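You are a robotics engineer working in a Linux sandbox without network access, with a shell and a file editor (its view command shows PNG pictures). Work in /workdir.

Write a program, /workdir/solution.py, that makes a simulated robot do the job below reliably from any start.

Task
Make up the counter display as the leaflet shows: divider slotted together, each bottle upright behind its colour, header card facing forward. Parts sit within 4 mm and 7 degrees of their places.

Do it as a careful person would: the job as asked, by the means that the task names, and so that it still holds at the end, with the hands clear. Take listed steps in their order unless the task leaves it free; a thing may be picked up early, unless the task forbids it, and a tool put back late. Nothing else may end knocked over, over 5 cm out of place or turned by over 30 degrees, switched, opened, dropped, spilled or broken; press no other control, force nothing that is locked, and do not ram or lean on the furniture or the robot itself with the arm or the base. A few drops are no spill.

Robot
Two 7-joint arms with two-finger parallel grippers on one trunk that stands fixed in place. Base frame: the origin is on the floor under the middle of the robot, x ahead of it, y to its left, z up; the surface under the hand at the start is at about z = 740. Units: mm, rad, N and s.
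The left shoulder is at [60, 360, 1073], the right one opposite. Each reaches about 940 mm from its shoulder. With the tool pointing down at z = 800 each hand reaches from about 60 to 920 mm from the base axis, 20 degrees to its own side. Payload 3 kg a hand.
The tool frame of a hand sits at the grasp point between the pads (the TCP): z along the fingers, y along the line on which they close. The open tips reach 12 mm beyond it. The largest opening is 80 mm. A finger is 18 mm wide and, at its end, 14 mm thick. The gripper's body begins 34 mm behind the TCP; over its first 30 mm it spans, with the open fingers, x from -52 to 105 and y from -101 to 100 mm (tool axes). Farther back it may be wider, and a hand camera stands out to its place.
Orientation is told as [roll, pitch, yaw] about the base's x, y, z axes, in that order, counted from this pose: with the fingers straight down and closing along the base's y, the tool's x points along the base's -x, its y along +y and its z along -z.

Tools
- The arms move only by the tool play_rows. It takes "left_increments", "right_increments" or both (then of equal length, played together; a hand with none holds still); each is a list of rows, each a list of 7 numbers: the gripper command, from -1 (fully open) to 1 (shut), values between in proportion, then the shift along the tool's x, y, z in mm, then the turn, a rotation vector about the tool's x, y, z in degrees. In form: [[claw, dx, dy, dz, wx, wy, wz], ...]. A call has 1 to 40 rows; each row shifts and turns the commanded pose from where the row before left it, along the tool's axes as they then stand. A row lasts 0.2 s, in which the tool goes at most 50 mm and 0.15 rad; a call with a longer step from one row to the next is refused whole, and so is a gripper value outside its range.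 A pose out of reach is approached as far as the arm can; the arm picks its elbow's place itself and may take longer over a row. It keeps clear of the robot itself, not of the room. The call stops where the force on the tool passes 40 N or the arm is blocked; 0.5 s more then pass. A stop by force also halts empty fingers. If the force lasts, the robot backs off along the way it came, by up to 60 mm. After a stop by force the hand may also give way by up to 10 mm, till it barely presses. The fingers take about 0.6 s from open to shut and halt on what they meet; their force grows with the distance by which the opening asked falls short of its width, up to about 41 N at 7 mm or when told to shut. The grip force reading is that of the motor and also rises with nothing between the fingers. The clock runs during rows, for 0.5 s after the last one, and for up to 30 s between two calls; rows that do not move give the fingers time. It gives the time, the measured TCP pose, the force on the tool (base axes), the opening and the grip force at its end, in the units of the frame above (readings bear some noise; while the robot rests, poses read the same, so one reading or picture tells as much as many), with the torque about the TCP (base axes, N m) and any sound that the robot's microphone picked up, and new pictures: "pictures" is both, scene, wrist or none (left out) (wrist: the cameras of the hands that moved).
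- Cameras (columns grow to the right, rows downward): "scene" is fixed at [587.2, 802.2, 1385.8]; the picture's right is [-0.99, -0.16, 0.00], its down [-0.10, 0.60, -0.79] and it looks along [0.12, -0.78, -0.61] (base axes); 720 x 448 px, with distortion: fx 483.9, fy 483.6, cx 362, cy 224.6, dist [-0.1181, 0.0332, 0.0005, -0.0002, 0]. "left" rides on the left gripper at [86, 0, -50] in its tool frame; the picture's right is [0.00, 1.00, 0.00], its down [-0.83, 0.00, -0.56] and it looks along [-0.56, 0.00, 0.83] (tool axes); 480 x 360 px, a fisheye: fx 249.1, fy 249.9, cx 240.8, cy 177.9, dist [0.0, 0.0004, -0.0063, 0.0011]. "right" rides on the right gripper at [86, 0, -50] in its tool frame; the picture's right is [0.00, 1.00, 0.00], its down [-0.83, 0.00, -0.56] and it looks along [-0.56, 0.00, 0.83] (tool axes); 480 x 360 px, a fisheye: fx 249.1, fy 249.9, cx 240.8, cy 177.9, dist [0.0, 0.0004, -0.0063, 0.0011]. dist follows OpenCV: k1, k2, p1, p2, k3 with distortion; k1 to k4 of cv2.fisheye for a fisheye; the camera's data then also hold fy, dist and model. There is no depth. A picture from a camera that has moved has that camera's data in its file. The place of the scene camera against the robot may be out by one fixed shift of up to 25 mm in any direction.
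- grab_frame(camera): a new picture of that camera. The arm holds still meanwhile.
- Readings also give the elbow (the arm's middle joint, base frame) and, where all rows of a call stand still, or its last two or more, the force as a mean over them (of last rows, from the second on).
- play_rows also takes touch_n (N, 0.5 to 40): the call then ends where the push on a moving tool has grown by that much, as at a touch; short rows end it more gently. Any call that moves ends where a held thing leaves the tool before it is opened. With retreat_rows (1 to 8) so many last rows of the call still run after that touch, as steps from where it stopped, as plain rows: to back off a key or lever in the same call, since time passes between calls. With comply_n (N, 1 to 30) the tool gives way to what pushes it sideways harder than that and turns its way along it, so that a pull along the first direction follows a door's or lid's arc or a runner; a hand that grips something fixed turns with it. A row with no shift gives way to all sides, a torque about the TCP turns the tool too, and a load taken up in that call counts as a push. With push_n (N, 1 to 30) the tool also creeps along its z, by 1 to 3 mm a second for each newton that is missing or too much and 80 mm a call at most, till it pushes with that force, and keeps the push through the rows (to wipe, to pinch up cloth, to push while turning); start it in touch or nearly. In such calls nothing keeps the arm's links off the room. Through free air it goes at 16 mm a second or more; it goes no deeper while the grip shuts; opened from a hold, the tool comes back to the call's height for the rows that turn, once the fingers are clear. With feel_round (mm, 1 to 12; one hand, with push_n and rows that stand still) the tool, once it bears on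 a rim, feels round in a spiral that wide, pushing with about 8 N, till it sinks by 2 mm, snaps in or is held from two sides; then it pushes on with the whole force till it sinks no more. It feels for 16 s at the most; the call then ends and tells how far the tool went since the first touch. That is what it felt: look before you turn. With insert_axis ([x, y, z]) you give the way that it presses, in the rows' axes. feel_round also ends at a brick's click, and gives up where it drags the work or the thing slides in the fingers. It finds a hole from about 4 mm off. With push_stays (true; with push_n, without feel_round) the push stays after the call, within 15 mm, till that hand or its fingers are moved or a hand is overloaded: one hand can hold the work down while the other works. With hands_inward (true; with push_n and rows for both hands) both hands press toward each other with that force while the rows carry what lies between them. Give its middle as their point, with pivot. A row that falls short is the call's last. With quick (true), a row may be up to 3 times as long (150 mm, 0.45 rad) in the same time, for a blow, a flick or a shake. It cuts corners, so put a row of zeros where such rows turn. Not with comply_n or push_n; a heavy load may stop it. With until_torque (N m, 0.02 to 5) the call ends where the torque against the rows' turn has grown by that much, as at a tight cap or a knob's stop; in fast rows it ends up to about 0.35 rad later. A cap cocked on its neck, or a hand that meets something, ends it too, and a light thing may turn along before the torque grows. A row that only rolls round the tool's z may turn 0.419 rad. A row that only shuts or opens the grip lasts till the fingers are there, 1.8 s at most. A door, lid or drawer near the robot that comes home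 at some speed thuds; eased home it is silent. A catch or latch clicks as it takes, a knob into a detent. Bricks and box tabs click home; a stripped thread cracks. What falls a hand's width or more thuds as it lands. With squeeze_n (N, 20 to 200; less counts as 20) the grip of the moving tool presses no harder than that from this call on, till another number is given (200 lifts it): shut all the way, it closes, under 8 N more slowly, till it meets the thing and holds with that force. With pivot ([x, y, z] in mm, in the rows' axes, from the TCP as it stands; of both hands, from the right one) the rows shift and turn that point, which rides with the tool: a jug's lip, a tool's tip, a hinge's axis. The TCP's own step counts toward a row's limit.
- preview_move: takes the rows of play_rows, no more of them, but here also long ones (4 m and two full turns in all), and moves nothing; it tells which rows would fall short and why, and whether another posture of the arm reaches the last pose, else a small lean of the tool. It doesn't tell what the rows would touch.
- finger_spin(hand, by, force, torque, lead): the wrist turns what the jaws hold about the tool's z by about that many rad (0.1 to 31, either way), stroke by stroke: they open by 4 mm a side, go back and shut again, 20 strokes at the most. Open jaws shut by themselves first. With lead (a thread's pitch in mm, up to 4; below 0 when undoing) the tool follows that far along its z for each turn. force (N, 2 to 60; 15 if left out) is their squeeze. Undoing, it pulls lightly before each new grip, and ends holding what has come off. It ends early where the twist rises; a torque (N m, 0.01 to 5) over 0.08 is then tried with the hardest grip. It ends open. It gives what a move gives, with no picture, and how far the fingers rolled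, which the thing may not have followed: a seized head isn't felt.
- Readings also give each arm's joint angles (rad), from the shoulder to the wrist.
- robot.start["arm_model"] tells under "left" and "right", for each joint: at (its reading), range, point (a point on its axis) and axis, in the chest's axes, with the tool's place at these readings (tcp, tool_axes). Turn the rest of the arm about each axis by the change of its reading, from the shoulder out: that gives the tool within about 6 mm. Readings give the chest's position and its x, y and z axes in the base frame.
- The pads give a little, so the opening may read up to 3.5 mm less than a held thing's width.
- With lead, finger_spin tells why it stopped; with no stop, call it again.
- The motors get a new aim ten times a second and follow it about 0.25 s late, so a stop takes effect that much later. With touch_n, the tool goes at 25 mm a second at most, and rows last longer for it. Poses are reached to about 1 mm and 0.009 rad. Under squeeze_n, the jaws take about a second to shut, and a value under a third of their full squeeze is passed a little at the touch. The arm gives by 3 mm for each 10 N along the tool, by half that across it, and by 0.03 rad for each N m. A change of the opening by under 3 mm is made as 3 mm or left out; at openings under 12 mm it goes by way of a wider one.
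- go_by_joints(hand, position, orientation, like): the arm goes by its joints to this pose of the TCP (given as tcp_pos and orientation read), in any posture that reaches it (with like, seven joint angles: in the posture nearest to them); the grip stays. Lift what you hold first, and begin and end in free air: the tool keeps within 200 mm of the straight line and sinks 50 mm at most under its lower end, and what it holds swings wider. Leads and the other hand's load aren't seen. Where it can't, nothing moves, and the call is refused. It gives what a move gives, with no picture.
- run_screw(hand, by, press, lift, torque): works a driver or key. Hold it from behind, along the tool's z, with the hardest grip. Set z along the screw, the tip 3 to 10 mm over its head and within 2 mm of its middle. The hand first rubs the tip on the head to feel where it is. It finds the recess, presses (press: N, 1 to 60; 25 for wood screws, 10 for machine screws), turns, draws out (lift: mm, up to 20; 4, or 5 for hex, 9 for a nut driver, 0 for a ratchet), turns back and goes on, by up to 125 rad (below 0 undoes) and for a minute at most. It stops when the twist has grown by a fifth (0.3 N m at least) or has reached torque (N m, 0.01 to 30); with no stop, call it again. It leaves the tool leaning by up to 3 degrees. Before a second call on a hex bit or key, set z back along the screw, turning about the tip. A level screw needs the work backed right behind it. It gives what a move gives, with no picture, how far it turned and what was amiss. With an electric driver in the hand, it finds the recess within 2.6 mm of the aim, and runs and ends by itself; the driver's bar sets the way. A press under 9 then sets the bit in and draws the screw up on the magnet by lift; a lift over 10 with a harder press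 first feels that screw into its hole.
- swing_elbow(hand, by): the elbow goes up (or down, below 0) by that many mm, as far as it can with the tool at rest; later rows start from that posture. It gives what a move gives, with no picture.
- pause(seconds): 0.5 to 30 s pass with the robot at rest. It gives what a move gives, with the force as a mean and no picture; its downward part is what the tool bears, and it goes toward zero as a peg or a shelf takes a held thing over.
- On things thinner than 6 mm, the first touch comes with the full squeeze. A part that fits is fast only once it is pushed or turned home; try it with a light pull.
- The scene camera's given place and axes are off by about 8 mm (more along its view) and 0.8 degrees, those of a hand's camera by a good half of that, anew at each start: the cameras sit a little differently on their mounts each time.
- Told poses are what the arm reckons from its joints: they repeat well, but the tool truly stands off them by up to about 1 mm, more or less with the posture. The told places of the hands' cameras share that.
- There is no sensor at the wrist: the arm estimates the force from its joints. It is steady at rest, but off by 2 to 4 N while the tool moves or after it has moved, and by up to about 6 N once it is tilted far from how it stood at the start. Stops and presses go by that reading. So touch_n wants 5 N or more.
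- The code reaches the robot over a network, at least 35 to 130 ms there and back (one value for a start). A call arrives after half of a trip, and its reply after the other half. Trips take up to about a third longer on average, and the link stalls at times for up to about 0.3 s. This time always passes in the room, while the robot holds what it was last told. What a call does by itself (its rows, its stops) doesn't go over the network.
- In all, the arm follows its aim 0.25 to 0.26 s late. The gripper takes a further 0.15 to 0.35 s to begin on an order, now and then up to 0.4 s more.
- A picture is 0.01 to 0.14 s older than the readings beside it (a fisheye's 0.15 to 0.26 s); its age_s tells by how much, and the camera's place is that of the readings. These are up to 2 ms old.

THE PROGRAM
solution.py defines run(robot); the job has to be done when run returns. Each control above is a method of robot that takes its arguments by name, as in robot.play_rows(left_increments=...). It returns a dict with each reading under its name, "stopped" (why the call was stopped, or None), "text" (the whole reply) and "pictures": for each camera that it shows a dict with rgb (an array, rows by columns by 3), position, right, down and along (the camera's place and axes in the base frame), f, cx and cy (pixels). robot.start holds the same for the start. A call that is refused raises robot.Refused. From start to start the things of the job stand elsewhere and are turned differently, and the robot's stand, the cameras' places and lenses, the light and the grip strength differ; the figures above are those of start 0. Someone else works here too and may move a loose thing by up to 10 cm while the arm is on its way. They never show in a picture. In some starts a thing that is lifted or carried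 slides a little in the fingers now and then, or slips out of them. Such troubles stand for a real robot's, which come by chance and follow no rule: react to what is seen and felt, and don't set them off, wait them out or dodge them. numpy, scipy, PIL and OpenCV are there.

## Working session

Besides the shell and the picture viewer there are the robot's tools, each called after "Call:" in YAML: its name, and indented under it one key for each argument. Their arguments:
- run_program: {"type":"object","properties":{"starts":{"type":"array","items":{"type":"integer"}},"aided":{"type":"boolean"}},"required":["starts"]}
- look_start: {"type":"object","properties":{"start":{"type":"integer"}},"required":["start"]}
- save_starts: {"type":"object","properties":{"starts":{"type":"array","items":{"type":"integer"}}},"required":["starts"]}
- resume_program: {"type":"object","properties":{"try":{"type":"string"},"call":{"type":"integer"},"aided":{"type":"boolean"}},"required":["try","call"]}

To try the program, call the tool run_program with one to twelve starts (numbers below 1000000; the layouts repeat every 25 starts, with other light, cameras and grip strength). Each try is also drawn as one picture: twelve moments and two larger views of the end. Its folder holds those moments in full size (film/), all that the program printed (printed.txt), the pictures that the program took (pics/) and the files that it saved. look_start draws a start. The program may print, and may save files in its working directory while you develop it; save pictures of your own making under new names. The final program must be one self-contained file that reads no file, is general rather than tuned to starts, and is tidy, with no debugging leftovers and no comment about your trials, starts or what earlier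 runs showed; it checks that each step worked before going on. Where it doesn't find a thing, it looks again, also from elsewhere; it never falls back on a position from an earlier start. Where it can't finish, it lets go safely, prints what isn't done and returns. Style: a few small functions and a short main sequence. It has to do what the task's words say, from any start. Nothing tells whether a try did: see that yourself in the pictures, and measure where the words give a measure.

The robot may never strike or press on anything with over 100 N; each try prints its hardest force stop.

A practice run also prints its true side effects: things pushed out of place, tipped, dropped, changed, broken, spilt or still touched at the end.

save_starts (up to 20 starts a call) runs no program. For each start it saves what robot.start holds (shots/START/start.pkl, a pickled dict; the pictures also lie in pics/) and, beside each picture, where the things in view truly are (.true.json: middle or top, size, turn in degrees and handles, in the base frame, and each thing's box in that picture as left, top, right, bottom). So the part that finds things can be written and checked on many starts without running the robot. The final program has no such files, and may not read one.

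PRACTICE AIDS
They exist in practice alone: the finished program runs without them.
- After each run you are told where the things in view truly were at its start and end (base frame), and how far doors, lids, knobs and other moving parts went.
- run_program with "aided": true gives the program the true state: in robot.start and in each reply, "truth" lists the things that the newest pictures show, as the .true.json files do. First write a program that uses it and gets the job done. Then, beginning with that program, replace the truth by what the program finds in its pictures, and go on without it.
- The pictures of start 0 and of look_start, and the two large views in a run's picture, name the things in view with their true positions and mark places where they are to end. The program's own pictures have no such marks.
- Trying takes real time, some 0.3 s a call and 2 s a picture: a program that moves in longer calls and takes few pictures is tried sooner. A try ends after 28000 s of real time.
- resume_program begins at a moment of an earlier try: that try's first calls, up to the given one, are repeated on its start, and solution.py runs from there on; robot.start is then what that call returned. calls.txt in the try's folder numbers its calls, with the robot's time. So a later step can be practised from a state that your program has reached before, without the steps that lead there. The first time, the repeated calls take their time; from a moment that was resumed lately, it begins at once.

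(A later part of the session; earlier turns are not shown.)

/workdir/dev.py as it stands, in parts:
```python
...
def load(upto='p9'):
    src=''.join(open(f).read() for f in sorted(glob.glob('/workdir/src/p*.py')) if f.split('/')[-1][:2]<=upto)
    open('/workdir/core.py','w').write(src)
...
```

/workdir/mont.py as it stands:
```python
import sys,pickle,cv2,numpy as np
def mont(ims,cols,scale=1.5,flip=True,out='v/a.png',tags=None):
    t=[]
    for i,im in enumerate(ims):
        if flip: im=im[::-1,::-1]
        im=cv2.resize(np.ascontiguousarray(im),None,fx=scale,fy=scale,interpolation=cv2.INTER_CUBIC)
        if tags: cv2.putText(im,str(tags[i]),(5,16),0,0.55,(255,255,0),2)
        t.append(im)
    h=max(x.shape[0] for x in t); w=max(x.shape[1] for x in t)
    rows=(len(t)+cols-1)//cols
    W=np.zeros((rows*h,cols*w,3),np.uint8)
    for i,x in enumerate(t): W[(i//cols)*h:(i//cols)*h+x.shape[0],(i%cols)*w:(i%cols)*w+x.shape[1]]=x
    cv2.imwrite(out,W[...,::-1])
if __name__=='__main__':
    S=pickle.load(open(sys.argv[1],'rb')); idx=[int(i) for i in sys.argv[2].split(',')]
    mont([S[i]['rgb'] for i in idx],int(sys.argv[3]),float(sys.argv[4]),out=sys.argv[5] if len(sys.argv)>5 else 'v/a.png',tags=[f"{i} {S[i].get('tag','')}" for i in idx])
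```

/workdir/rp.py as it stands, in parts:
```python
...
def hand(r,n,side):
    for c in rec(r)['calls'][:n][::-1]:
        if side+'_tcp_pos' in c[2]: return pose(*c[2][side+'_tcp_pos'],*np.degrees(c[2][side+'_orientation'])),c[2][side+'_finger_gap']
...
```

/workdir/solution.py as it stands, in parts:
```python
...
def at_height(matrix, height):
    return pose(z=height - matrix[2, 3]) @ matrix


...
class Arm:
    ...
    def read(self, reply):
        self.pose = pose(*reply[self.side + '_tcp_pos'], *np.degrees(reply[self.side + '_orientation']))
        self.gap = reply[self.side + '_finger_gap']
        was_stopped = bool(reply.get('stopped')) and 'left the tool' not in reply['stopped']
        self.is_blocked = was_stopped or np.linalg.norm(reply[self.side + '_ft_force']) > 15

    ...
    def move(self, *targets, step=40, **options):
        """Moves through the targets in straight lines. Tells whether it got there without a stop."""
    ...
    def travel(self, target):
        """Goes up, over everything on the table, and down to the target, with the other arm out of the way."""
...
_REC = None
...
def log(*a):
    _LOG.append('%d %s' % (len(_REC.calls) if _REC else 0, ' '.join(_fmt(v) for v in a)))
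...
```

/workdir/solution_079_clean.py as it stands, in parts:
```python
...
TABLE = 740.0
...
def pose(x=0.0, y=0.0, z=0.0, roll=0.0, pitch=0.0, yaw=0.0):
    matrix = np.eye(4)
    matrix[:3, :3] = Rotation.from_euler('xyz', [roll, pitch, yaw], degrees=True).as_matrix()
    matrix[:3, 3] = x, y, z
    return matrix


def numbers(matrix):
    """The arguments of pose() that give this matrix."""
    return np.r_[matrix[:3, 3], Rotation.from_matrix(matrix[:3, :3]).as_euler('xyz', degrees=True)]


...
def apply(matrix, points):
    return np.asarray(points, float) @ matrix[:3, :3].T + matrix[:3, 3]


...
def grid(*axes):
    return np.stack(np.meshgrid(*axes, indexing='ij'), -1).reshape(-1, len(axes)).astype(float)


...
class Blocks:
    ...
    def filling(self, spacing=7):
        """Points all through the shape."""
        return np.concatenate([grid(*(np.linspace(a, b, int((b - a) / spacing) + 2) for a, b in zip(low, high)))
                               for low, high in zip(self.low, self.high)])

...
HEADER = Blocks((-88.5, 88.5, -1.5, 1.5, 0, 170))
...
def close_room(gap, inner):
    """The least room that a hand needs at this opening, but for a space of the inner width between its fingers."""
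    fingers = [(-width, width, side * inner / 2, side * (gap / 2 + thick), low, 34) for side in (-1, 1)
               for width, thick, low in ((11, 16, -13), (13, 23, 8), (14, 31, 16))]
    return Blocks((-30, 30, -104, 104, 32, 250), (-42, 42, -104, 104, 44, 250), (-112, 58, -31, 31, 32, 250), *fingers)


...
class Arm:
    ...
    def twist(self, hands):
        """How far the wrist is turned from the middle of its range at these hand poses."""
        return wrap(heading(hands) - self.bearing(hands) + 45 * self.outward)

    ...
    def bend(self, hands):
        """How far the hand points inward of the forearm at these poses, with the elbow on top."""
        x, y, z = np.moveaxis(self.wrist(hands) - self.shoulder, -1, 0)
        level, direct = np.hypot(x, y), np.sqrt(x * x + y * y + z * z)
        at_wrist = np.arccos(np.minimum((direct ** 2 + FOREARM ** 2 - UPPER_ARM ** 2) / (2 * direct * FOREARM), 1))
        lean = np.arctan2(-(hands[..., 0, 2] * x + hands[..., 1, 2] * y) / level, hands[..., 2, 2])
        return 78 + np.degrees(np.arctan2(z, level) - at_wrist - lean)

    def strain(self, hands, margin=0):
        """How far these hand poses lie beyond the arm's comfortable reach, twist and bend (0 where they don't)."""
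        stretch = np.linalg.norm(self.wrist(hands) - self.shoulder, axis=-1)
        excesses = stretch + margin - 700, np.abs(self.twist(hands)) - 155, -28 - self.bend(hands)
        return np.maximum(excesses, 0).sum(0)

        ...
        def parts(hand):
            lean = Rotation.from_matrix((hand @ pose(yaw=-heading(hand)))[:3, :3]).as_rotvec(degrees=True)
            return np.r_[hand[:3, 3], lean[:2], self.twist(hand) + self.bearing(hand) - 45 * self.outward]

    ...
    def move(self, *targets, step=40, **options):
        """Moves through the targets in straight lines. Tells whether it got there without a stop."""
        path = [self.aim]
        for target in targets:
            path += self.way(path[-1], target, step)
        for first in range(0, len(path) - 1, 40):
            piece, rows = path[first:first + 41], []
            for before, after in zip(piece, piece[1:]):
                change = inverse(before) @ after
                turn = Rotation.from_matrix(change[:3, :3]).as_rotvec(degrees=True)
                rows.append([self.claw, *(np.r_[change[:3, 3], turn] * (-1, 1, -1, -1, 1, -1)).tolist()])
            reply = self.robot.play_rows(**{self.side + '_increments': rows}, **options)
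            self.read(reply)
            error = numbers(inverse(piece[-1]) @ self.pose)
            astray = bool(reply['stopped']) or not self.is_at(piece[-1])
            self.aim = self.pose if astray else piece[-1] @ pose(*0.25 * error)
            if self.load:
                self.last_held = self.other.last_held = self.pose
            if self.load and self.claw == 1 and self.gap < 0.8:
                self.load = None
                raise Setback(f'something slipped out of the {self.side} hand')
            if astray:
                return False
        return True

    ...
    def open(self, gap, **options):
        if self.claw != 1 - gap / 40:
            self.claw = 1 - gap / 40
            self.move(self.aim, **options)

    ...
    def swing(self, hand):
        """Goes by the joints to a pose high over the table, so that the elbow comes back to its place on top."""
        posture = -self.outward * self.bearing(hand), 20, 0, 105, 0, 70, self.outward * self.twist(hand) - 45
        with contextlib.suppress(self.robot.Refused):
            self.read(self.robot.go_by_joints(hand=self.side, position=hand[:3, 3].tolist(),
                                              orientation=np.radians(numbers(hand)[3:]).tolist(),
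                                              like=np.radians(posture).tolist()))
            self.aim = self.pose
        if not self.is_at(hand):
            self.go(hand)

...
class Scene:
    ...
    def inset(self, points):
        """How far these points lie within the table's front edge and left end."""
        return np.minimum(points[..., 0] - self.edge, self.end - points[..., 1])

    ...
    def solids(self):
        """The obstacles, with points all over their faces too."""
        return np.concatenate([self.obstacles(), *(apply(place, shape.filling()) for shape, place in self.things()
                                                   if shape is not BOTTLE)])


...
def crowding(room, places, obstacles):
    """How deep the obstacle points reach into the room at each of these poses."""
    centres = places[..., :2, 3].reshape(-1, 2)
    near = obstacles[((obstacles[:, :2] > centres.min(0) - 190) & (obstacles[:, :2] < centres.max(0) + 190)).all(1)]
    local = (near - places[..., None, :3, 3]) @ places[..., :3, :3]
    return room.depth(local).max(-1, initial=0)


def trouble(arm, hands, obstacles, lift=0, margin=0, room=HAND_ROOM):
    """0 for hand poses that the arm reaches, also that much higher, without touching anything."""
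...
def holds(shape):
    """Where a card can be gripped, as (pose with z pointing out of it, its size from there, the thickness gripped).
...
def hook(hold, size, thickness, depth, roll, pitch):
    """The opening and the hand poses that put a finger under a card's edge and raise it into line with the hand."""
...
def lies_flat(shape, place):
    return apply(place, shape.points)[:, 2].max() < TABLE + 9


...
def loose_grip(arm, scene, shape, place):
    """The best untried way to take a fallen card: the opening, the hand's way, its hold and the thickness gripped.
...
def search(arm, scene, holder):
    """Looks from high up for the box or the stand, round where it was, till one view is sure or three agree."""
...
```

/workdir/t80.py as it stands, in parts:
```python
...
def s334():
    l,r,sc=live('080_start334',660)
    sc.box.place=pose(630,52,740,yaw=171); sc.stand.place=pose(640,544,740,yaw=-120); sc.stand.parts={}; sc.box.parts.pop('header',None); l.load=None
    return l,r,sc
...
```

```bash
cd /workdir; cat harness.txt | head -80; cat build.py; cat src/p1_geom.py | head -90
```

```text
# ======== dev harness
import pickle as _pickle, traceback as _tb, time as _time
np.set_printoptions(suppress=True, linewidth=250, precision=2)
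_LOG = []
_REC = None
def _fmt(a):
    if isinstance(a, (float, np.floating)): return '%.2f' % a
    if isinstance(a, np.ndarray): return '[' + ' '.join('%.1f' % v if abs(v) >= 1 or a.ndim == 1 and len(a) in (2, 3, 6) else '%.2f' % v for v in a.ravel()) + ']'
    if isinstance(a, (list, tuple)): return '(' + ' '.join(_fmt(v) for v in a) + ')'
    return str(a)
import warnings as _w; _w.filterwarnings('ignore', 'Gimbal')
def log(*a):
    _LOG.append('%d %s' % (len(_REC.calls) if _REC else 0, ' '.join(_fmt(v) for v in a)))
def snap(arm):
    arm.robot.grab_frame(camera=arm.side)
    log('snap')
def _pack(reply):
    r = dict(reply); r.pop('text', None) if not r.get('stopped') else None
    r['pictures'] = {k: {**p, 'rgb': cv2.imencode('.png', p['rgb'], [cv2.IMWRITE_PNG_COMPRESSION, 1])[1].tobytes()} for k, p in (r.get('pictures') or {}).items()}
    return r
def _unpack(r):
    r = dict(r)
    r['pictures'] = {k: {**p, 'rgb': cv2.imdecode(np.frombuffer(p['rgb'], np.uint8), 1)} for k, p in r['pictures'].items()}
    return r
class _End(BaseException):
    pass
class _Recorder:
    def __init__(self, robot, old=None, upto=0):
        self.robot, self.old, self.upto, self.calls = robot, old, upto, []
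        self.Refused = robot.Refused if robot else type('Refused', (Exception,), {})
        self.start = _unpack(old['start']) if old else robot.start
    def __getattr__(self, name):
        def call(**kw):
            n = len(self.calls)
            if n < self.upto:
                c = self.old['calls'][n]
                assert c[0] == name, (n, c[0], name)
                self.calls.append(c)
                reply = _unpack(c[2])
            else:
                if self.robot is None: raise _End()
                reply = getattr(self.robot, name)(**kw)
                self.calls.append((name, kw, _pack(reply)))
            if 'ound' in reply.get('text', '') and 'sound' in reply.get('text', '').lower(): log('SOUND', [l for l in reply['text'].split('\n') if 'sound' in l.lower()])
            return reply
        return call
_run = run
def run(robot):
    global _REC
    old = _pickle.load(open(_REPLAY[0], 'rb')) if _REPLAY else None
    _REC = _Recorder(robot, old, _REPLAY[1] if _REPLAY else 0)
    t0 = _time.process_time()
    try:
        _run(_REC)
    except Exception:
        log(_tb.format_exc()); print(_tb.format_exc()[-60:])
    finally:
        log('cpu', _time.process_time() - t0)
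        open('log.txt', 'w').write('\n'.join(_LOG) + '\n')
        _pickle.dump({'start': _pack(_REC.start), 'calls': _REC.calls}, open('rec.pkl', 'wb'))
import sys,glob,os
src=''.join(open(f).read() for f in sorted(glob.glob('/workdir/src/p*.py')))
rp=(f'/workdir/runs/{sys.argv[1]}/rec.pkl',int(sys.argv[2])) if len(sys.argv)>2 else None
extra=open(os.environ['X']).read() if 'X' in os.environ else ''
open('/workdir/solution.py','w').write(src+open('/workdir/harness.txt').read()+f'_REPLAY = {rp!r}\n'+extra)
compile(open('/workdir/solution.py').read(),'s','exec')
"""Makes up the counter display: divider, bottles behind their colours, header card.

Lengths are in mm and angles in degrees. Poses are 4 x 4 matrices. A hand's frame sits at its TCP
with z up along the wrist, y along the closing line and the camera on its -x side. A thing's frame
sits at the middle of its underside, with x along its length and its front toward -y.
"""
import contextlib
import functools
import itertools

import cv2
import numpy as np
from scipy.ndimage import maximum_filter1d, minimum_filter1d, uniform_filter1d
from scipy.optimize import least_squares
from scipy.spatial import KDTree
from scipy.spatial.transform import Rotation

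TABLE = 740.0
X, Y, Z, ROLL, PITCH, YAW = range(6)
ON_TABLE = (X, Y, YAW)


# ---------------------------------------------------------------- geometry

def pose(x=0.0, y=0.0, z=0.0, roll=0.0, pitch=0.0, yaw=0.0):
    matrix = np.eye(4)
    matrix[:3, :3] = Rotation.from_euler('xyz', [roll, pitch, yaw], degrees=True).as_matrix()
    matrix[:3, 3] = x, y, z
    return matrix


def numbers(matrix):
    """The arguments of pose() that give this matrix."""
    return np.r_[matrix[:3, 3], Rotation.from_matrix(matrix[:3, :3]).as_euler('xyz', degrees=True)]


def inverse(matrix):
    return np.linalg.inv(matrix)


def apply(matrix, points):
    return np.asarray(points, float) @ matrix[:3, :3].T + matrix[:3, 3]


def wrap(angle):
    return (angle + 180) % 360 - 180


def heading(matrix):
    """How far a pose, or each of several, is turned about the vertical, apart from its lean."""
    return np.degrees(np.arctan2(matrix[..., 1, 0] - matrix[..., 0, 1], matrix[..., 0, 0] + matrix[..., 1, 1]))


def is_upright(matrix):
    return matrix[2, 2] > 0.998


def apart(first, second):
    return np.linalg.norm((first - second)[:3, 3])


def at_height(matrix, height):
    return pose(z=height - matrix[2, 3]) @ matrix


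def grid(*axes):
    return np.stack(np.meshgrid(*axes, indexing='ij'), -1).reshape(-1, len(axes)).astype(float)


def ring(radius, height, count=12):
    angles = np.arange(count) * 2 * np.pi / count
    return np.c_[radius * np.cos(angles), radius * np.sin(angles), np.full(count, height)]


class Blocks:
    """A rigid shape made of blocks, each given as (x0, x1, y0, y1, z0, z1)."""

    def __init__(self, *blocks):
        limits = np.array(blocks, float).reshape(-1, 3, 2)
        self.low, self.high = limits.min(2), limits.max(2)
        self.points, self.tangents = self._edges()
        self.half_length, _, self.height = self.high.max(0)

    def _edges(self, spacing=2.5):
        points, tangents = [], []
        for low, high, axis in ((*block, axis) for block in zip(self.low, self.high) for axis in range(3)):
            count = max(int((high[axis] - low[axis]) / spacing), 3)
            along = low[axis] + (np.arange(count) + 0.5) * (high[axis] - low[axis]) / count
            across = [k for k in range(3) if k != axis]
            nudges = np.insert(grid([-0.1, 0.1], [-0.1, 0.1]), axis, 0, 1)
```

```bash
cd /workdir; ls runs/079_start331/pics | tail -45 | tr '\n' ' '; python - <<'E'
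import glob
from PIL import Image
import numpy as np
from mont import mont
fs=sorted(glob.glob('runs/079_start331/pics/*.png'))
import re
sel=[f for f in fs if 480<=int(re.search(r'/(\d+)_',f).group(1))<=560]
print(sel)
mont([np.array(Image.open(f).convert('RGB')) for f in sel],5,0.7,True,'v/a.png',[f.split('/')[-1] for f in sel])
E
```

```text
587_right.png 591_right.json 591_right.png 595_right.json 595_right.png 600_right.json 600_right.png 604_right.json 604_right.png 610_right.json 610_right.png 615_right.json 615_right.png 620_right.json 620_right.png 625_right.json 625_right.png 630_right.json 630_right.png 635_right.json 635_right.png 640_right.json 640_right.png 645_right.json 645_right.png 650_right.json 650_right.png 655_right.json 655_right.png 661_right.json 661_right.png 666_right.json 666_right.png 672_right.json 672_right.png 675_right.json 675_right.png 678_right.json 678_right.png 681_right.json 681_right.png 684_right.json 684_right.png 687_right.json 687_right.png []Traceback (most recent call last):
  File "<stdin>", line 9, in <module>
  File "/workdir/mont.py", line 9, in mont
    h=max(x.shape[0] for x in t); w=max(x.shape[1] for x in t)
ValueError: max() iterable argument is empty
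```

View /workdir/v/a.png

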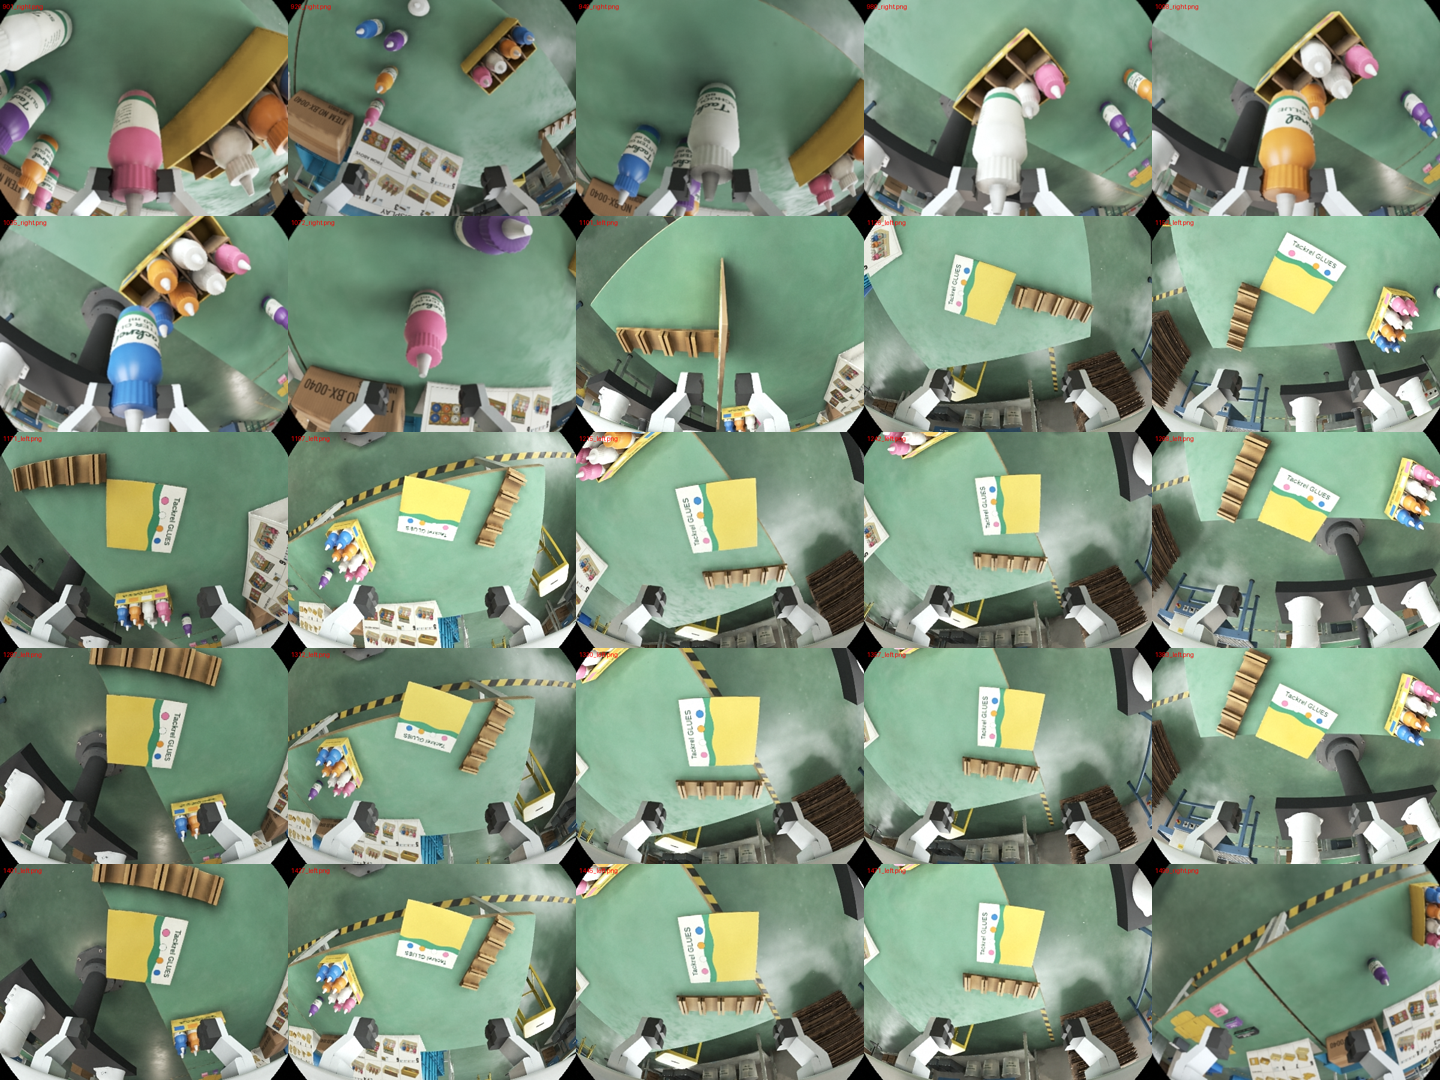

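```bash
cd /workdir; python - <<'E'
import glob
from PIL import Image
import numpy as np
from mont import mont
fs=sorted(glob.glob('runs/079_start331/pics/*.png'))
import re
print([f.split('/')[-1] for f in fs][-60:])
sel=fs[-45:-20]
mont([np.array(Image.open(f).convert('RGB')) for f in sel],5,0.65,True,'v/a.png',[f.split('/')[-1] for f in sel])
E
```

```text
['409_right.png', '423_right.png', '426_right.png', '432_right.png', '436_right.png', '439_right.png', '446_right.png', '451_right.png', '454_right.png', '460_right.png', '464_right.png', '467_right.png', '474_right.png', '479_right.png', '482_right.png', '485_right.png', '488_right.png', '492_right.png', '495_right.png', '500_right.png', '503_right.png', '509_right.png', '512_right.png', '515_right.png', '523_right.png', '528_right.png', '533_right.png', '547_right.png', '550_right.png', '556_right.png', '562_right.png', '565_right.png', '568_right.png', '571_right.png', '575_right.png', '578_right.png', '583_right.png', '587_right.png', '591_right.png', '595_right.png', '600_right.png', '604_right.png', '610_right.png', '615_right.png', '620_right.png', '625_right.png', '630_right.png', '635_right.png', '640_right.png', '645_right.png', '650_right.png', '655_right.png', '661_right.png', '666_right.png', '672_right.png', '675_right.png', '678_right.png', '681_right.png', '684_right.png', '687_right.png']
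```

View /workdir/v/a.png

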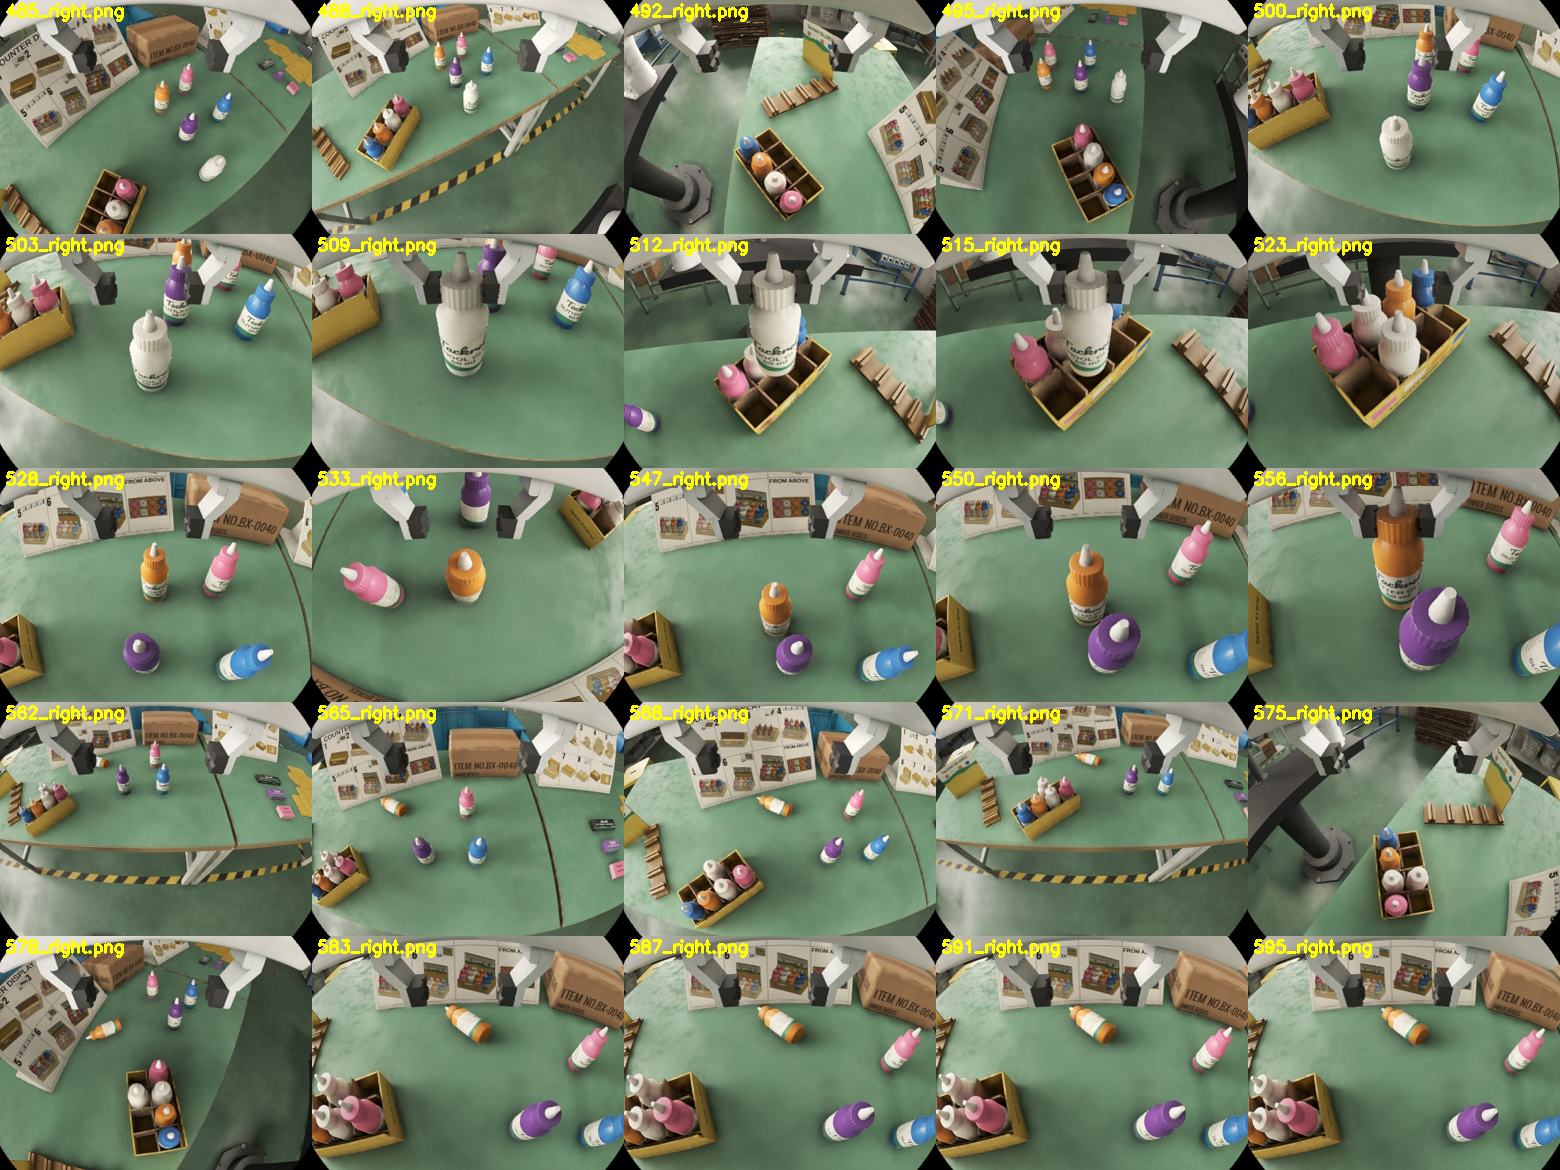

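```bash
cd /workdir; cat > t81.py <<'E'
from t80 import *
import collections
l,r,sc=s334()
place=pickle.load(open('h334_1474.pk','rb')); print(numbers(place), numbers(place@pose(z=85)))
def why(arm,scene,shape,place):
    obstacles, card, options = scene.solids(), apply(place, shape.filling(4)), []
    depths, pitches = ((22,), [0]) if lies_flat(shape, place) else ((22, 14, 8), np.arange(-45, 46, 15))
    for (hold, size, thickness), depth in itertools.product(holds(shape), depths):
        up, off_centre = (place @ hold)[2, :3], np.linalg.norm(hold[:3, 3] - (0, 0, shape.height / 2))
        for roll, pitch in grid(np.arange(-70, 71, 10) if thickness == 3 else [0], pitches):
            r, p = np.radians([roll, pitch])
            upright = up[0] * np.sin(p) + (up[2] * np.cos(r) - up[1] * np.sin(r)) * np.cos(p)
            if upright > 0.65 and roll * up[1] <= 0 and depth * np.cos(r) > 7.5 + 3 * abs(np.sin(r)):
                gap, way = hook(place @ hold, size, thickness, depth, roll, pitch)
                room = close_room(gap, 0); hand = apply(way[0], room.points)
                if ((scene.inset(hand) > -4) & (hand[:, 2] < TABLE)).any(): continue
                hs=way[[0,-1]]
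                print(hold[:3,3].round(),roll,gap,'card',crowding(close_room(gap, gap - 2), way[0], card).round(1),'twist',arm.twist(hs).round(),'bend',arm.bend(hs).round(),'strain',arm.strain(hs).round(),arm.strain(pose(z=60)@hs).round(),'crowd',crowding(room,hs,obstacles).round(),'tr',trouble(arm,hs,obstacles,60,room=room).round(), numbers(way[0]).round())
why(l,sc,HEADER,place); print(); why(r,sc,HEADER,place)
E
python t81.py
```

```text
[ 484.23  433.82  738.76  -88.95    0.16 -118.24] [ 559.1   393.6   740.33  -88.95    0.16 -118.24]
[71.  0.  0.] 50.0 48 card 0.0 twist [107. 109.] bend [-53. -34.] strain [25.  6.] [18.  0.] crowd [0. 0.] tr [25.  6.] [469. 361. 744. -41.  -0.  62.]
[71.  0.  0.] 60.0 60 card 0.0 twist [107. 110.] bend [-40. -15.] strain [12.  0.] [3. 0.] crowd [0. 0.] tr [12.  0.] [475. 359. 743. -31.  -0.  62.]
[47.  0.  0.] 50.0 48 card 0.0 twist [104. 107.] bend [-49. -31.] strain [21.  3.] [14.  0.] crowd [0. 0.] tr [21.  3.] [481. 382. 744. -41.  -0.  62.]
[47.  0.  0.] 60.0 60 card 0.0 twist [104. 108.] bend [-37. -13.] strain [9. 0.] [0. 0.] crowd [0. 0.] tr [9. 0.] [486. 379. 743. -31.  -0.  62.]
[24.  0.  0.] 50.0 48 card 0.0 twist [101. 104.] bend [-46. -29.] strain [18.  1.] [11.  0.] crowd [0. 0.] tr [18.  1.] [492. 403. 744. -41.  -0.  62.]
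[89.  0. 42.] 50.0 48 card 0.0 twist [-162. -168.] bend [-16.  -3.] strain [ 7. 13.] [ 7. 13.] crowd [0. 0.] tr [ 7. 13.] [490. 355. 744. -40.   1. 152.]
[89.  0. 42.] 60.0 60 card 0.0 twist [-163. -170.] bend [-12.   5.] strain [ 8. 15.] [ 8. 15.] crowd [0. 0.] tr [ 8. 15.] [492. 360. 743. -30.   1. 152.]
[89.  0. 21.] 50.0 48 card 0.0 twist [-164. -169.] bend [-19.  -6.] strain [ 9. 14.] [ 9. 14.] crowd [0. 0.] tr [ 9. 14.] [471. 365. 744. -40.   1. 152.]
[89.  0. 21.] 60.0 60 card 0.0 twist [-164. -172.] bend [-16.   3.] strain [ 9. 17.] [ 9. 17.] crowd [0. 0.] tr [ 9. 17.] [474. 370. 743. -30.   1. 152.]

[71.  0.  0.] 50.0 48 card 0.0 twist [-44. -41.] bend [73. 79.] strain [67. 45.] [57. 44.] crowd [0. 0.] tr [67. 45.] [469. 361. 744. -41.  -0.  62.]
[71.  0.  0.] 60.0 60 card 0.0 twist [-43. -39.] bend [70. 78.] strain [59. 41.] [50. 42.] crowd [0. 0.] tr [59. 42.] [475. 359. 743. -31.  -0.  62.]
[47.  0.  0.] 50.0 48 card 0.0 twist [-44. -41.] bend [73. 78.] strain [90. 69.] [80. 67.] crowd [0. 0.] tr [90. 69.] [481. 382. 744. -41.  -0.  62.]
[47.  0.  0.] 60.0 60 card 0.0 twist [-43. -39.] bend [70. 78.] strain [82. 64.] [73. 65.] crowd [0. 0.] tr [82. 65.] [486. 379. 743. -31.  -0.  62.]
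[24.  0.  0.] 50.0 48 card 0.0 twist [-44. -41.] bend [73. 78.] strain [113.  92.] [103.  91.] crowd [0. 0.] tr [113.  92.] [492. 403. 744. -41.  -0.  62.]
[89.  0. 42.] 50.0 48 card 0.0 twist [48. 48.] bend [-1. 14.] strain [0. 0.] [0. 0.] crowd [0. 0.] tr [0. 0.] [490. 355. 744. -40.   1. 152.]
[89.  0. 42.] 60.0 60 card 0.0 twist [48. 48.] bend [16. 44.] strain [ 0. 27.] [ 0. 25.] crowd [0. 0.] tr [ 0. 27.] [492. 360. 743. -30.   1. 152.]
[89.  0. 21.] 50.0 48 card 0.0 twist [47. 46.] bend [-1. 14.] strain [0. 0.] [0. 0.] crowd [0. 0.] tr [0. 0.] [471. 365. 744. -40.   1. 152.]
[89.  0. 21.] 60.0 60 card 0.0 twist [47. 46.] bend [15. 44.] strain [ 0. 27.] [ 0. 25.] crowd [0. 0.] tr [ 0. 27.] [474. 370. 743. -30.   1. 152.]
```

```bash
cd /workdir; sed -n '1385,1440p' runs/079_start334/calls.txt | tr '\n' ';' | sed 's/ s / /g; s/play_rows/R/g; s/go_by_joints/J/g; s/grab_frame/G/g; s/pause/P/g'; echo; python - <<'E'
from t80 import *
l,r,sc=s334()
print(sc.labels, {k:numbers(v).round() for k,v in sc.box.parts.items()})
print([(b.colour,b.place[:2,3]) for b in sc.bottles], sc.homes.keys(), numbers(sc.stand.home))
# card pose in each loop
import glob,re
ns=sorted(int(re.search(r'/(\d+)_left',f).group(1)) for f in glob.glob('runs/079_start334/pics/*_left.png'))
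ns=[n for n in ns if n>1150]; print(ns)
E
```

```text
1385 2164.7 J;1386 2166.5 R;1387 2169.5 R;1388 2171.4 R;1389 2173.2 R;1390 2173.9 R;1391 2175.1 R;1392 2179.2 J;1393 2180.3 P;1394 2180.3 G;1395 2182.3 J;1396 2183.4 P;1397 2183.6 G;1398 2186.0 J;1399 2187.1 P;1400 2187.1 G;1401 2189.7 J;1402 2190.8 P;1403 2190.8 G;1404 2193.5 J;1405 2194.5 P;1406 2194.6 G;1407 2203.9 J;1408 2205.0 P;1409 2205.1 G;1410 2207.0 J;1411 2208.1 P;1412 2208.1 G;1413 2210.5 J;1414 2211.6 P;1415 2211.6 G;1416 2214.2 J;1417 2215.2 P;1418 2215.3 G;1419 2218.0 J;1420 2219.0 P;1421 2219.1 G;1422 2223.2 R;1423 2226.5 J;1424 2228.2 R;1425 2231.1 R;1426 2233.0 R;1427 2234.9 R;1428 2235.8 R;1429 2237.6 J;1430 2238.7 R;1431 2240.8 J;1432 2241.9 P;1433 2241.9 G;1434 2244.2 J;1435 2245.2 P;1436 2245.3 G;1437 2246.8 J;1438 2247.9 P;1439 2248.0 G;1440 2250.4 J;
('pink', 'white', 'orange', 'blue') {'long strip': array([-0., -5.,  4.,  0.,  0.,  0.]), 'short strip 1': array([ 0., -3.,  4.,  0.,  0., 90.]), 'short strip 2': array([-45.,  -4.,   4.,   0.,   0.,  90.]), 'short strip 3': array([45., -3.,  4.,  0.,  0., 91.]), (0, 2): array([23., 19.,  4.,  0.,  0., 45.]), (0, 3): array([68., 19.,  4.,  0.,  0., 45.]), (0, 1): array([-23.,  19.,   4.,   0.,   0.,  45.]), (0, 0): array([-68.,  19.,   4.,   0.,   0.,  45.]), (1, 1): array([-23., -26.,   4.,   0.,   0.,  45.]), (1, 2): array([ 23., -26.,   4.,   0.,   0.,  45.]), (1, 3): array([ 68., -26.,   4.,   0.,   0.,  45.]), (1, 0): array([-68., -26.,   4.,   0.,   0.,  45.])}
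[('purple', array([ 727., -180.]))] dict_keys(['purple']) [ 827.97  435.68  740.      0.      0.   -120.51]
[1152, 1155, 1158, 1161, 1164, 1167, 1171, 1174, 1177, 1180, 1191, 1194, 1197, 1200, 1203, 1206, 1209, 1212, 1215, 1218, 1230, 1233, 1236, 1239, 1242, 1245, 1248, 1251, 1254, 1257, 1268, 1271, 1274, 1277, 1280, 1284, 1287, 1290, 1293, 1296, 1306, 1309, 1312, 1315, 1318, 1321, 1324, 1327, 1330, 1333, 1345, 1348, 1351, 1354, 1357, 1360, 1363, 1366, 1369, 1372, 1383, 1386, 1389, 1392, 1395, 1398, 1401, 1404, 1407, 1410, 1421, 1424, 1427, 1430, 1433, 1436, 1439, 1442, 1445, 1448, 1459, 1462, 1465, 1468, 1471, 1474, 1477, 1481, 1484, 1487]
```

```bash
cd /workdir; cat > x334.txt <<'E'
def _sync(left, right):
    st = _REC.robot.start
    for a in (left, right):
        a.read(st); a.aim = a.pose; a.load = None; a.claw = -1.0 if a.gap > 78 else 1 - round(a.gap) / 40
def _s334(left, right, scene):
    _sync(left, right)
    scene.box.place = pose(630, 52, 740, yaw=171); scene.stand.place = pose(640, 544, 740, yaw=-120)
    scene.stand.parts = {}; scene.box.parts.pop('header', None); scene.stand.shifted = True
    left.last_held = pose(554, 397, 755)
_AFTER = _s334
E
cat > x334e.txt <<'E'
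def _tr(arm):
    arm.travel(pose(520, 395, 960))
    t = [t for t in arm.robot.grab_frame(camera='left')['truth'] if 'header' in t['name']][0]
    log('TRUTH', t['centre'], t['yaw'], t['tilt']); return np.array(t['centre'])
def _exp(left, right, scene):
    _s334(left, right, scene); arm = left
    for gap, push, settle, turn, yaw in ((50, 8, 0, -22, 0), (50, 8, 6, -22, 0), (50, 8, 6, 22, 0), (70, 8, 6, -22, 0), (70, 14, 6, 22, 0), (70, 20, 6, -22, 0), (50, 14, 6, 22, 0), (30, 14, 6, -22, 0)):
        c = _tr(arm)
        way = [pose(c[0], c[1], 755, yaw=yaw + t) for t in np.linspace(0, turn, 4)]
        arm.open(gap)
        arm.travel(pose(z=20) @ way[0])
        arm.move(pose(z=-8) @ way[0], step=2, touch_n=5)
        log('EXP', gap, push, settle, turn, numbers(arm.pose))
        arm.move(*[arm.aim] * settle, *(at_height(hand, arm.aim[2, 3]) for hand in way[1:]), step=8, push_n=push)
        log('END', numbers(arm.pose))
        arm.last_held = arm.aim = arm.pose
    _tr(arm)
    raise RuntimeError('done')
_AFTER = _exp
E
./inj 080_start334 660 "" x334.txt x334e.txt; tail -5 solution.py
```

```text
080_start334 660
    _tr(arm)
    raise RuntimeError('done')
_AFTER = _exp
_FROM = ('/workdir/runs/080_start334', 660)
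```

Call:
resume_program:
  try: "079_start334"
  call: 1420
  aided: true

```text
start 334: the program ran to its end; ended at 2369 s after 87 calls; force stops 0; side effects: none; picture: runs/081_start334/film.png
truly, at the start (base frame, mm): counter box middle [760.0, 134.0, 771.0], turned 174.0 degrees; long divider strip middle [875.0, 406.0, 777.0], turned -120.0 degrees; short divider strip middle [732.0, 489.0, 777.0], turned -120.0 degrees; short divider strip middle [780.0, 462.0, 777.0], turned -120.0 degrees; short divider strip middle [827.0, 434.0, 777.0], turned -120.0 degrees; header card middle [921.0, 379.0, 833.0], turned -120.0 degrees; blue display bottle middle [633.0, 16.0, 797.0], turned -139.0 degrees; white display bottle middle [637.0, -173.0, 797.0], turned -44.0 degrees; pink display bottle middle [646.0, -308.0, 797.0], turned -82.0 degrees; orange display bottle middle [665.0, -83.0, 797.0], turned -128.0 degrees; blue display bottle middle [725.0, -249.0, 797.0], turned -94.0 degrees; white display bottle middle [804.0, -37.0, 797.0], turned -72.0 degrees; orange display bottle middle [824.0, -164.0, 797.0], turned -142.0 degrees; pink display bottle middle [938.0, -161.0, 797.0], turned -90.0 degrees; purple display bottle middle [725.0, -182.0, 797.0], turned -67.0 degrees
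truly, at the end (base frame, mm): counter box middle [630.0, 52.0, 771.0], turned 171.0 degrees; long divider strip middle [631.0, 55.0, 773.0], turned 171.0 degrees; short divider strip middle [631.0, 55.0, 773.0], turned -98.0 degrees; short divider strip middle [675.0, 48.0, 773.0], turned -98.0 degrees; short divider strip middle [586.0, 62.0, 773.0], turned -98.0 degrees; header card middle [550.0, 396.0, 741.0], turned -121.0 degrees; blue display bottle middle [559.0, 43.0, 801.0], turned 43.0 degrees; white display bottle middle [655.0, 73.0, 801.0], turned -20.0 degrees; pink display bottle middle [694.0, 23.0, 801.0], turned -52.0 degrees; orange display bottle middle [605.0, 38.0, 801.0], turned 63.0 degrees; blue display bottle middle [568.0, 89.0, 801.0], turned 113.0 degrees; white display bottle middle [650.0, 30.0, 801.0], turned 110.0 degrees; orange display bottle middle [611.0, 82.0, 801.0], turned 60.0 degrees; pink display bottle middle [701.0, 68.0, 801.0], turned 114.0 degrees; strip stand middle [640.0, 544.0, 752.0], turned -120.0 degrees
, in _exp
    raise RuntimeError('done')
RuntimeError: done
```

```bash
cd /workdir; grep -E "TRUTH|EXP|END| l \[5" runs/081_start334/log.txt | cut -c1-150 | grep -vE " 9[0-9][0-9]\.[0-9] | 77[0-9]\.[0-9] " | head -70; grep TRUTH runs/081_start334/log.txt
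```

```text
663 TRUTH (557.00 393.00 741.00) -118.00 90
668   l [557.0 393.0 747.0 0.0 0.0 0.0] e [0.8 -1.8 8.2 -0.1 -0.1 -0.1] g 49.80 F (-0.30 1.10 0.70) stopped in row 12 (left hand): the force on the to
668 EXP 50 8 0 -22 [557.8 391.2 755.2 -0.1 -0.1 -0.1]
669   l [557.0 393.0 755.2 0.0 0.0 -22.0] e [0.6 0.7 0.1 -0.1 -0.4 0.3] g 49.80 F (-1.90 -0.40 7.20) 
669 END [557.8 393.4 755.3 -0.1 -0.4 -21.7]
674 TRUTH (557.00 395.00 741.00) -120.00 90
678   l [557.0 395.0 747.0 0.0 0.0 -0.0] e [0.9 0.1 8.5 0.1 -0.2 0.0] g 49.80 F (-0.30 1.20 1.30) stopped in row 11 (left hand): the force on the tool
678 EXP 50 8 6 -22 [557.9 395.1 755.5 0.1 -0.2 0.0]
679   l [557.0 395.0 755.5 0.0 0.0 -22.0] e [2.0 0.7 -0.4 0.1 -0.3 0.6] g 49.80 F (0.80 1.00 6.90) 
679 END [559.1 394.9 755.1 0.1 -0.3 -21.4]
684 TRUTH (554.00 395.00 741.00) -121.00 90
688   l [554.0 395.0 747.0 0.0 0.0 0.0] e [1.2 -1.2 8.7 -0.1 0.0 0.0] g 49.80 F (-0.60 0.30 1.10) stopped in row 12 (left hand): the force on the tool
688 EXP 50 8 6 22 [555.2 393.8 755.7 -0.1 0.0 0.0]
689   l [554.0 395.0 755.7 0.0 0.0 22.0] e [1.0 -0.1 -0.6 -0.0 -0.5 -0.3] g 49.80 F (-0.80 1.80 10.20) 
689 END [555.0 395.3 755.1 0.0 -0.5 21.7]
694 TRUTH (551.00 394.00 741.00) -119.00 90
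699   l [551.0 394.0 747.0 0.0 0.0 0.0] e [0.3 0.2 8.6 0.0 -0.1 0.0] g 69.70 F (-2.20 -0.40 -0.10) stopped in row 12 (left hand): the force on the too
699 EXP 70 8 6 -22 [551.3 394.2 755.6 0.0 -0.1 0.0]
700   l [551.0 394.0 755.6 0.0 0.0 -22.0] e [2.3 0.6 -0.5 0.1 -0.3 0.1] g 69.70 F (1.60 -0.10 8.50) 
700 END [553.4 393.7 755.1 0.1 -0.3 -21.9]
705 TRUTH (547.00 395.00 741.00) -121.00 90
709   l [547.0 395.0 747.0 0.0 0.0 0.0] e [0.5 0.4 8.6 -0.0 -0.4 -0.2] g 69.70 F (-1.60 -0.10 1.00) stopped in row 12 (left hand): the force on the to
709 EXP 70 14 6 22 [547.5 395.4 755.6 -0.0 -0.4 -0.2]
710   l [547.0 395.0 755.6 0.0 0.0 22.0] e [1.9 -0.7 -0.5 0.1 0.0 -0.6] g 69.70 F (1.00 1.00 15.00) 
710 END [549.0 395.1 755.1 0.1 0.0 21.4]
715 TRUTH (548.00 395.00 741.00) -119.00 90
719   l [548.0 395.0 747.0 0.0 0.0 0.0] e [0.7 -0.9 8.6 -0.2 0.0 0.4] g 69.70 F (-1.40 0.10 0.70) stopped in row 11 (left hand): the force on the tool
719 EXP 70 20 6 -22 [548.7 394.1 755.6 -0.2 0.0 0.4]
720   l [548.0 395.0 755.6 0.0 0.0 -22.0] e [3.3 0.7 -0.5 0.1 -0.5 0.7] g 70.00 F (0.50 -2.00 20.50) 
720 END [551.3 394.4 755.1 0.1 -0.5 -21.3]
725 TRUTH (550.00 396.00 741.00) -122.00 90
730   l [550.0 396.0 747.0 0.0 0.0 0.0] e [-0.4 0.2 8.4 0.0 0.2 0.4] g 49.80 F (-1.10 0.90 1.30) stopped in row 12 (left hand): the force on the tool 
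730 EXP 50 14 6 22 [549.6 396.2 755.4 0.0 0.2 0.4]
731   l [550.0 396.0 755.4 0.0 0.0 22.0] e [2.3 -0.1 -0.3 -0.1 -0.4 -0.7] g 49.80 F (-1.30 2.30 15.90) 
731 END [552.2 396.8 755.1 -0.1 -0.4 21.3]
736 TRUTH (550.00 395.00 741.00) -121.00 90
741   l [550.0 395.0 747.0 0.0 0.0 -0.0] e [0.3 0.0 8.4 0.0 0.0 0.0] g 30.00 F (-0.40 1.40 0.70) stopped in row 13 (left hand): the force on the tool 
741 EXP 30 14 6 -22 [550.3 395.0 755.4 0.0 0.0 0.0]
742   l [550.0 395.0 755.4 0.0 0.0 -22.0] e [3.2 0.1 -0.3 0.1 -0.4 0.5] g 30.00 F (0.70 -1.30 13.90) 
742 END [553.0 393.9 755.1 0.1 -0.4 -21.5]
747 TRUTH (550.00 396.00 741.00) -121.00 90
663 TRUTH (557.00 393.00 741.00) -118.00 90
674 TRUTH (557.00 395.00 741.00) -120.00 90
684 TRUTH (554.00 395.00 741.00) -121.00 90
694 TRUTH (551.00 394.00 741.00) -119.00 90
705 TRUTH (547.00 395.00 741.00) -121.00 90
715 TRUTH (548.00 395.00 741.00) -119.00 90
725 TRUTH (550.00 396.00 741.00) -122.00 90
736 TRUTH (550.00 395.00 741.00) -121.00 90
747 TRUTH (550.00 396.00 741.00) -121.00 90
```

```bash
cd /workdir; cat > t82.py <<'E'
from t80 import *
import time
l,r,sc=s334()
def card(x,y,yaw,up): return pose(x,y,741.5,yaw=yaw)@pose(roll=-90 if up else 90)@pose(z=-85)
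# which edge spots give a grip, for each yaw (no turning), empty table but for the box
sc.stand.place=pose(900,500,740,yaw=-120); sc.box.place=pose(700,-300,740)
ys=np.arange(sc.end-125,60,-40); xs=np.arange(sc.edge+125,860,60)
print(ys,xs)
for up in (1,0):
  for yaw in range(-180,180,15):
    print(up,'%4d'%yaw,''.join('#' if loose_grip(l,sc,HEADER,card(sc.edge+35,y,yaw,up)) else '.' for y in ys),' ',''.join('#' if loose_grip(l,sc,HEADER,card(x,sc.end-35,yaw,up)) else '.' for x in xs),flush=True)
E
time python t82.py
```

```text
[595.51 555.51 515.51 475.51 435.51 395.51 355.51 315.51 275.51 235.51 195.51 155.51 115.51  75.51] [647. 707. 767. 827.]
1 -180 ##............   ##..
1 -165 ##############   ##..
1 -150 ##############   ##..
1 -135 ########....##   ###.
1 -120 #####...######   ###.
1 -105 ###..#########   ####
1  -90 ###...........   ##..
1  -75 ##############   ##..
1  -60 ##############   ##..
1  -45 ########....##   ###.
1  -30 #####....#####   ###.
1  -15 ###..#########   ####
1    0 ##............   ##..
1   15 ##############   ##..
1   30 ##############   ##..
1   45 ########....##   ###.
1   60 #####...######   ###.
1   75 ###..#########   ####
1   90 ###...........   ##..
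1  105 ##############   ##..
1  120 ##############   ##..
1  135 ########....##   ###.
1  150 #####....#####   ###.
1  165 ###..#########   ####
0 -180 ##........####   #...
0 -165 ##############   ##..
0 -150 ##############   ##..
0 -135 ##############   ###.
0 -120 ##############   ###.
0 -105 ##############   ####
0  -90 ###.......####   #...
0  -75 ##############   ##..
0  -60 ##############   ##..
0  -45 ##############   ###.
0  -30 ##############   ###.
0  -15 ##############   ####
0    0 ##........####   #...
0   15 ##############   ##..
0   30 ##############   ##..
0   45 ##############   ###.
0   60 ##############   ###.
0   75 ##############   ####
0   90 ###.......####   #...
0  105 ##############   ##..
0  120 ##############   ##..
0  135 ##############   ###.
0  150 ##############   ###.
0  165 ##############   ####
real	0m33.613s
user	0m31.130s
sys	0m2.587s
```

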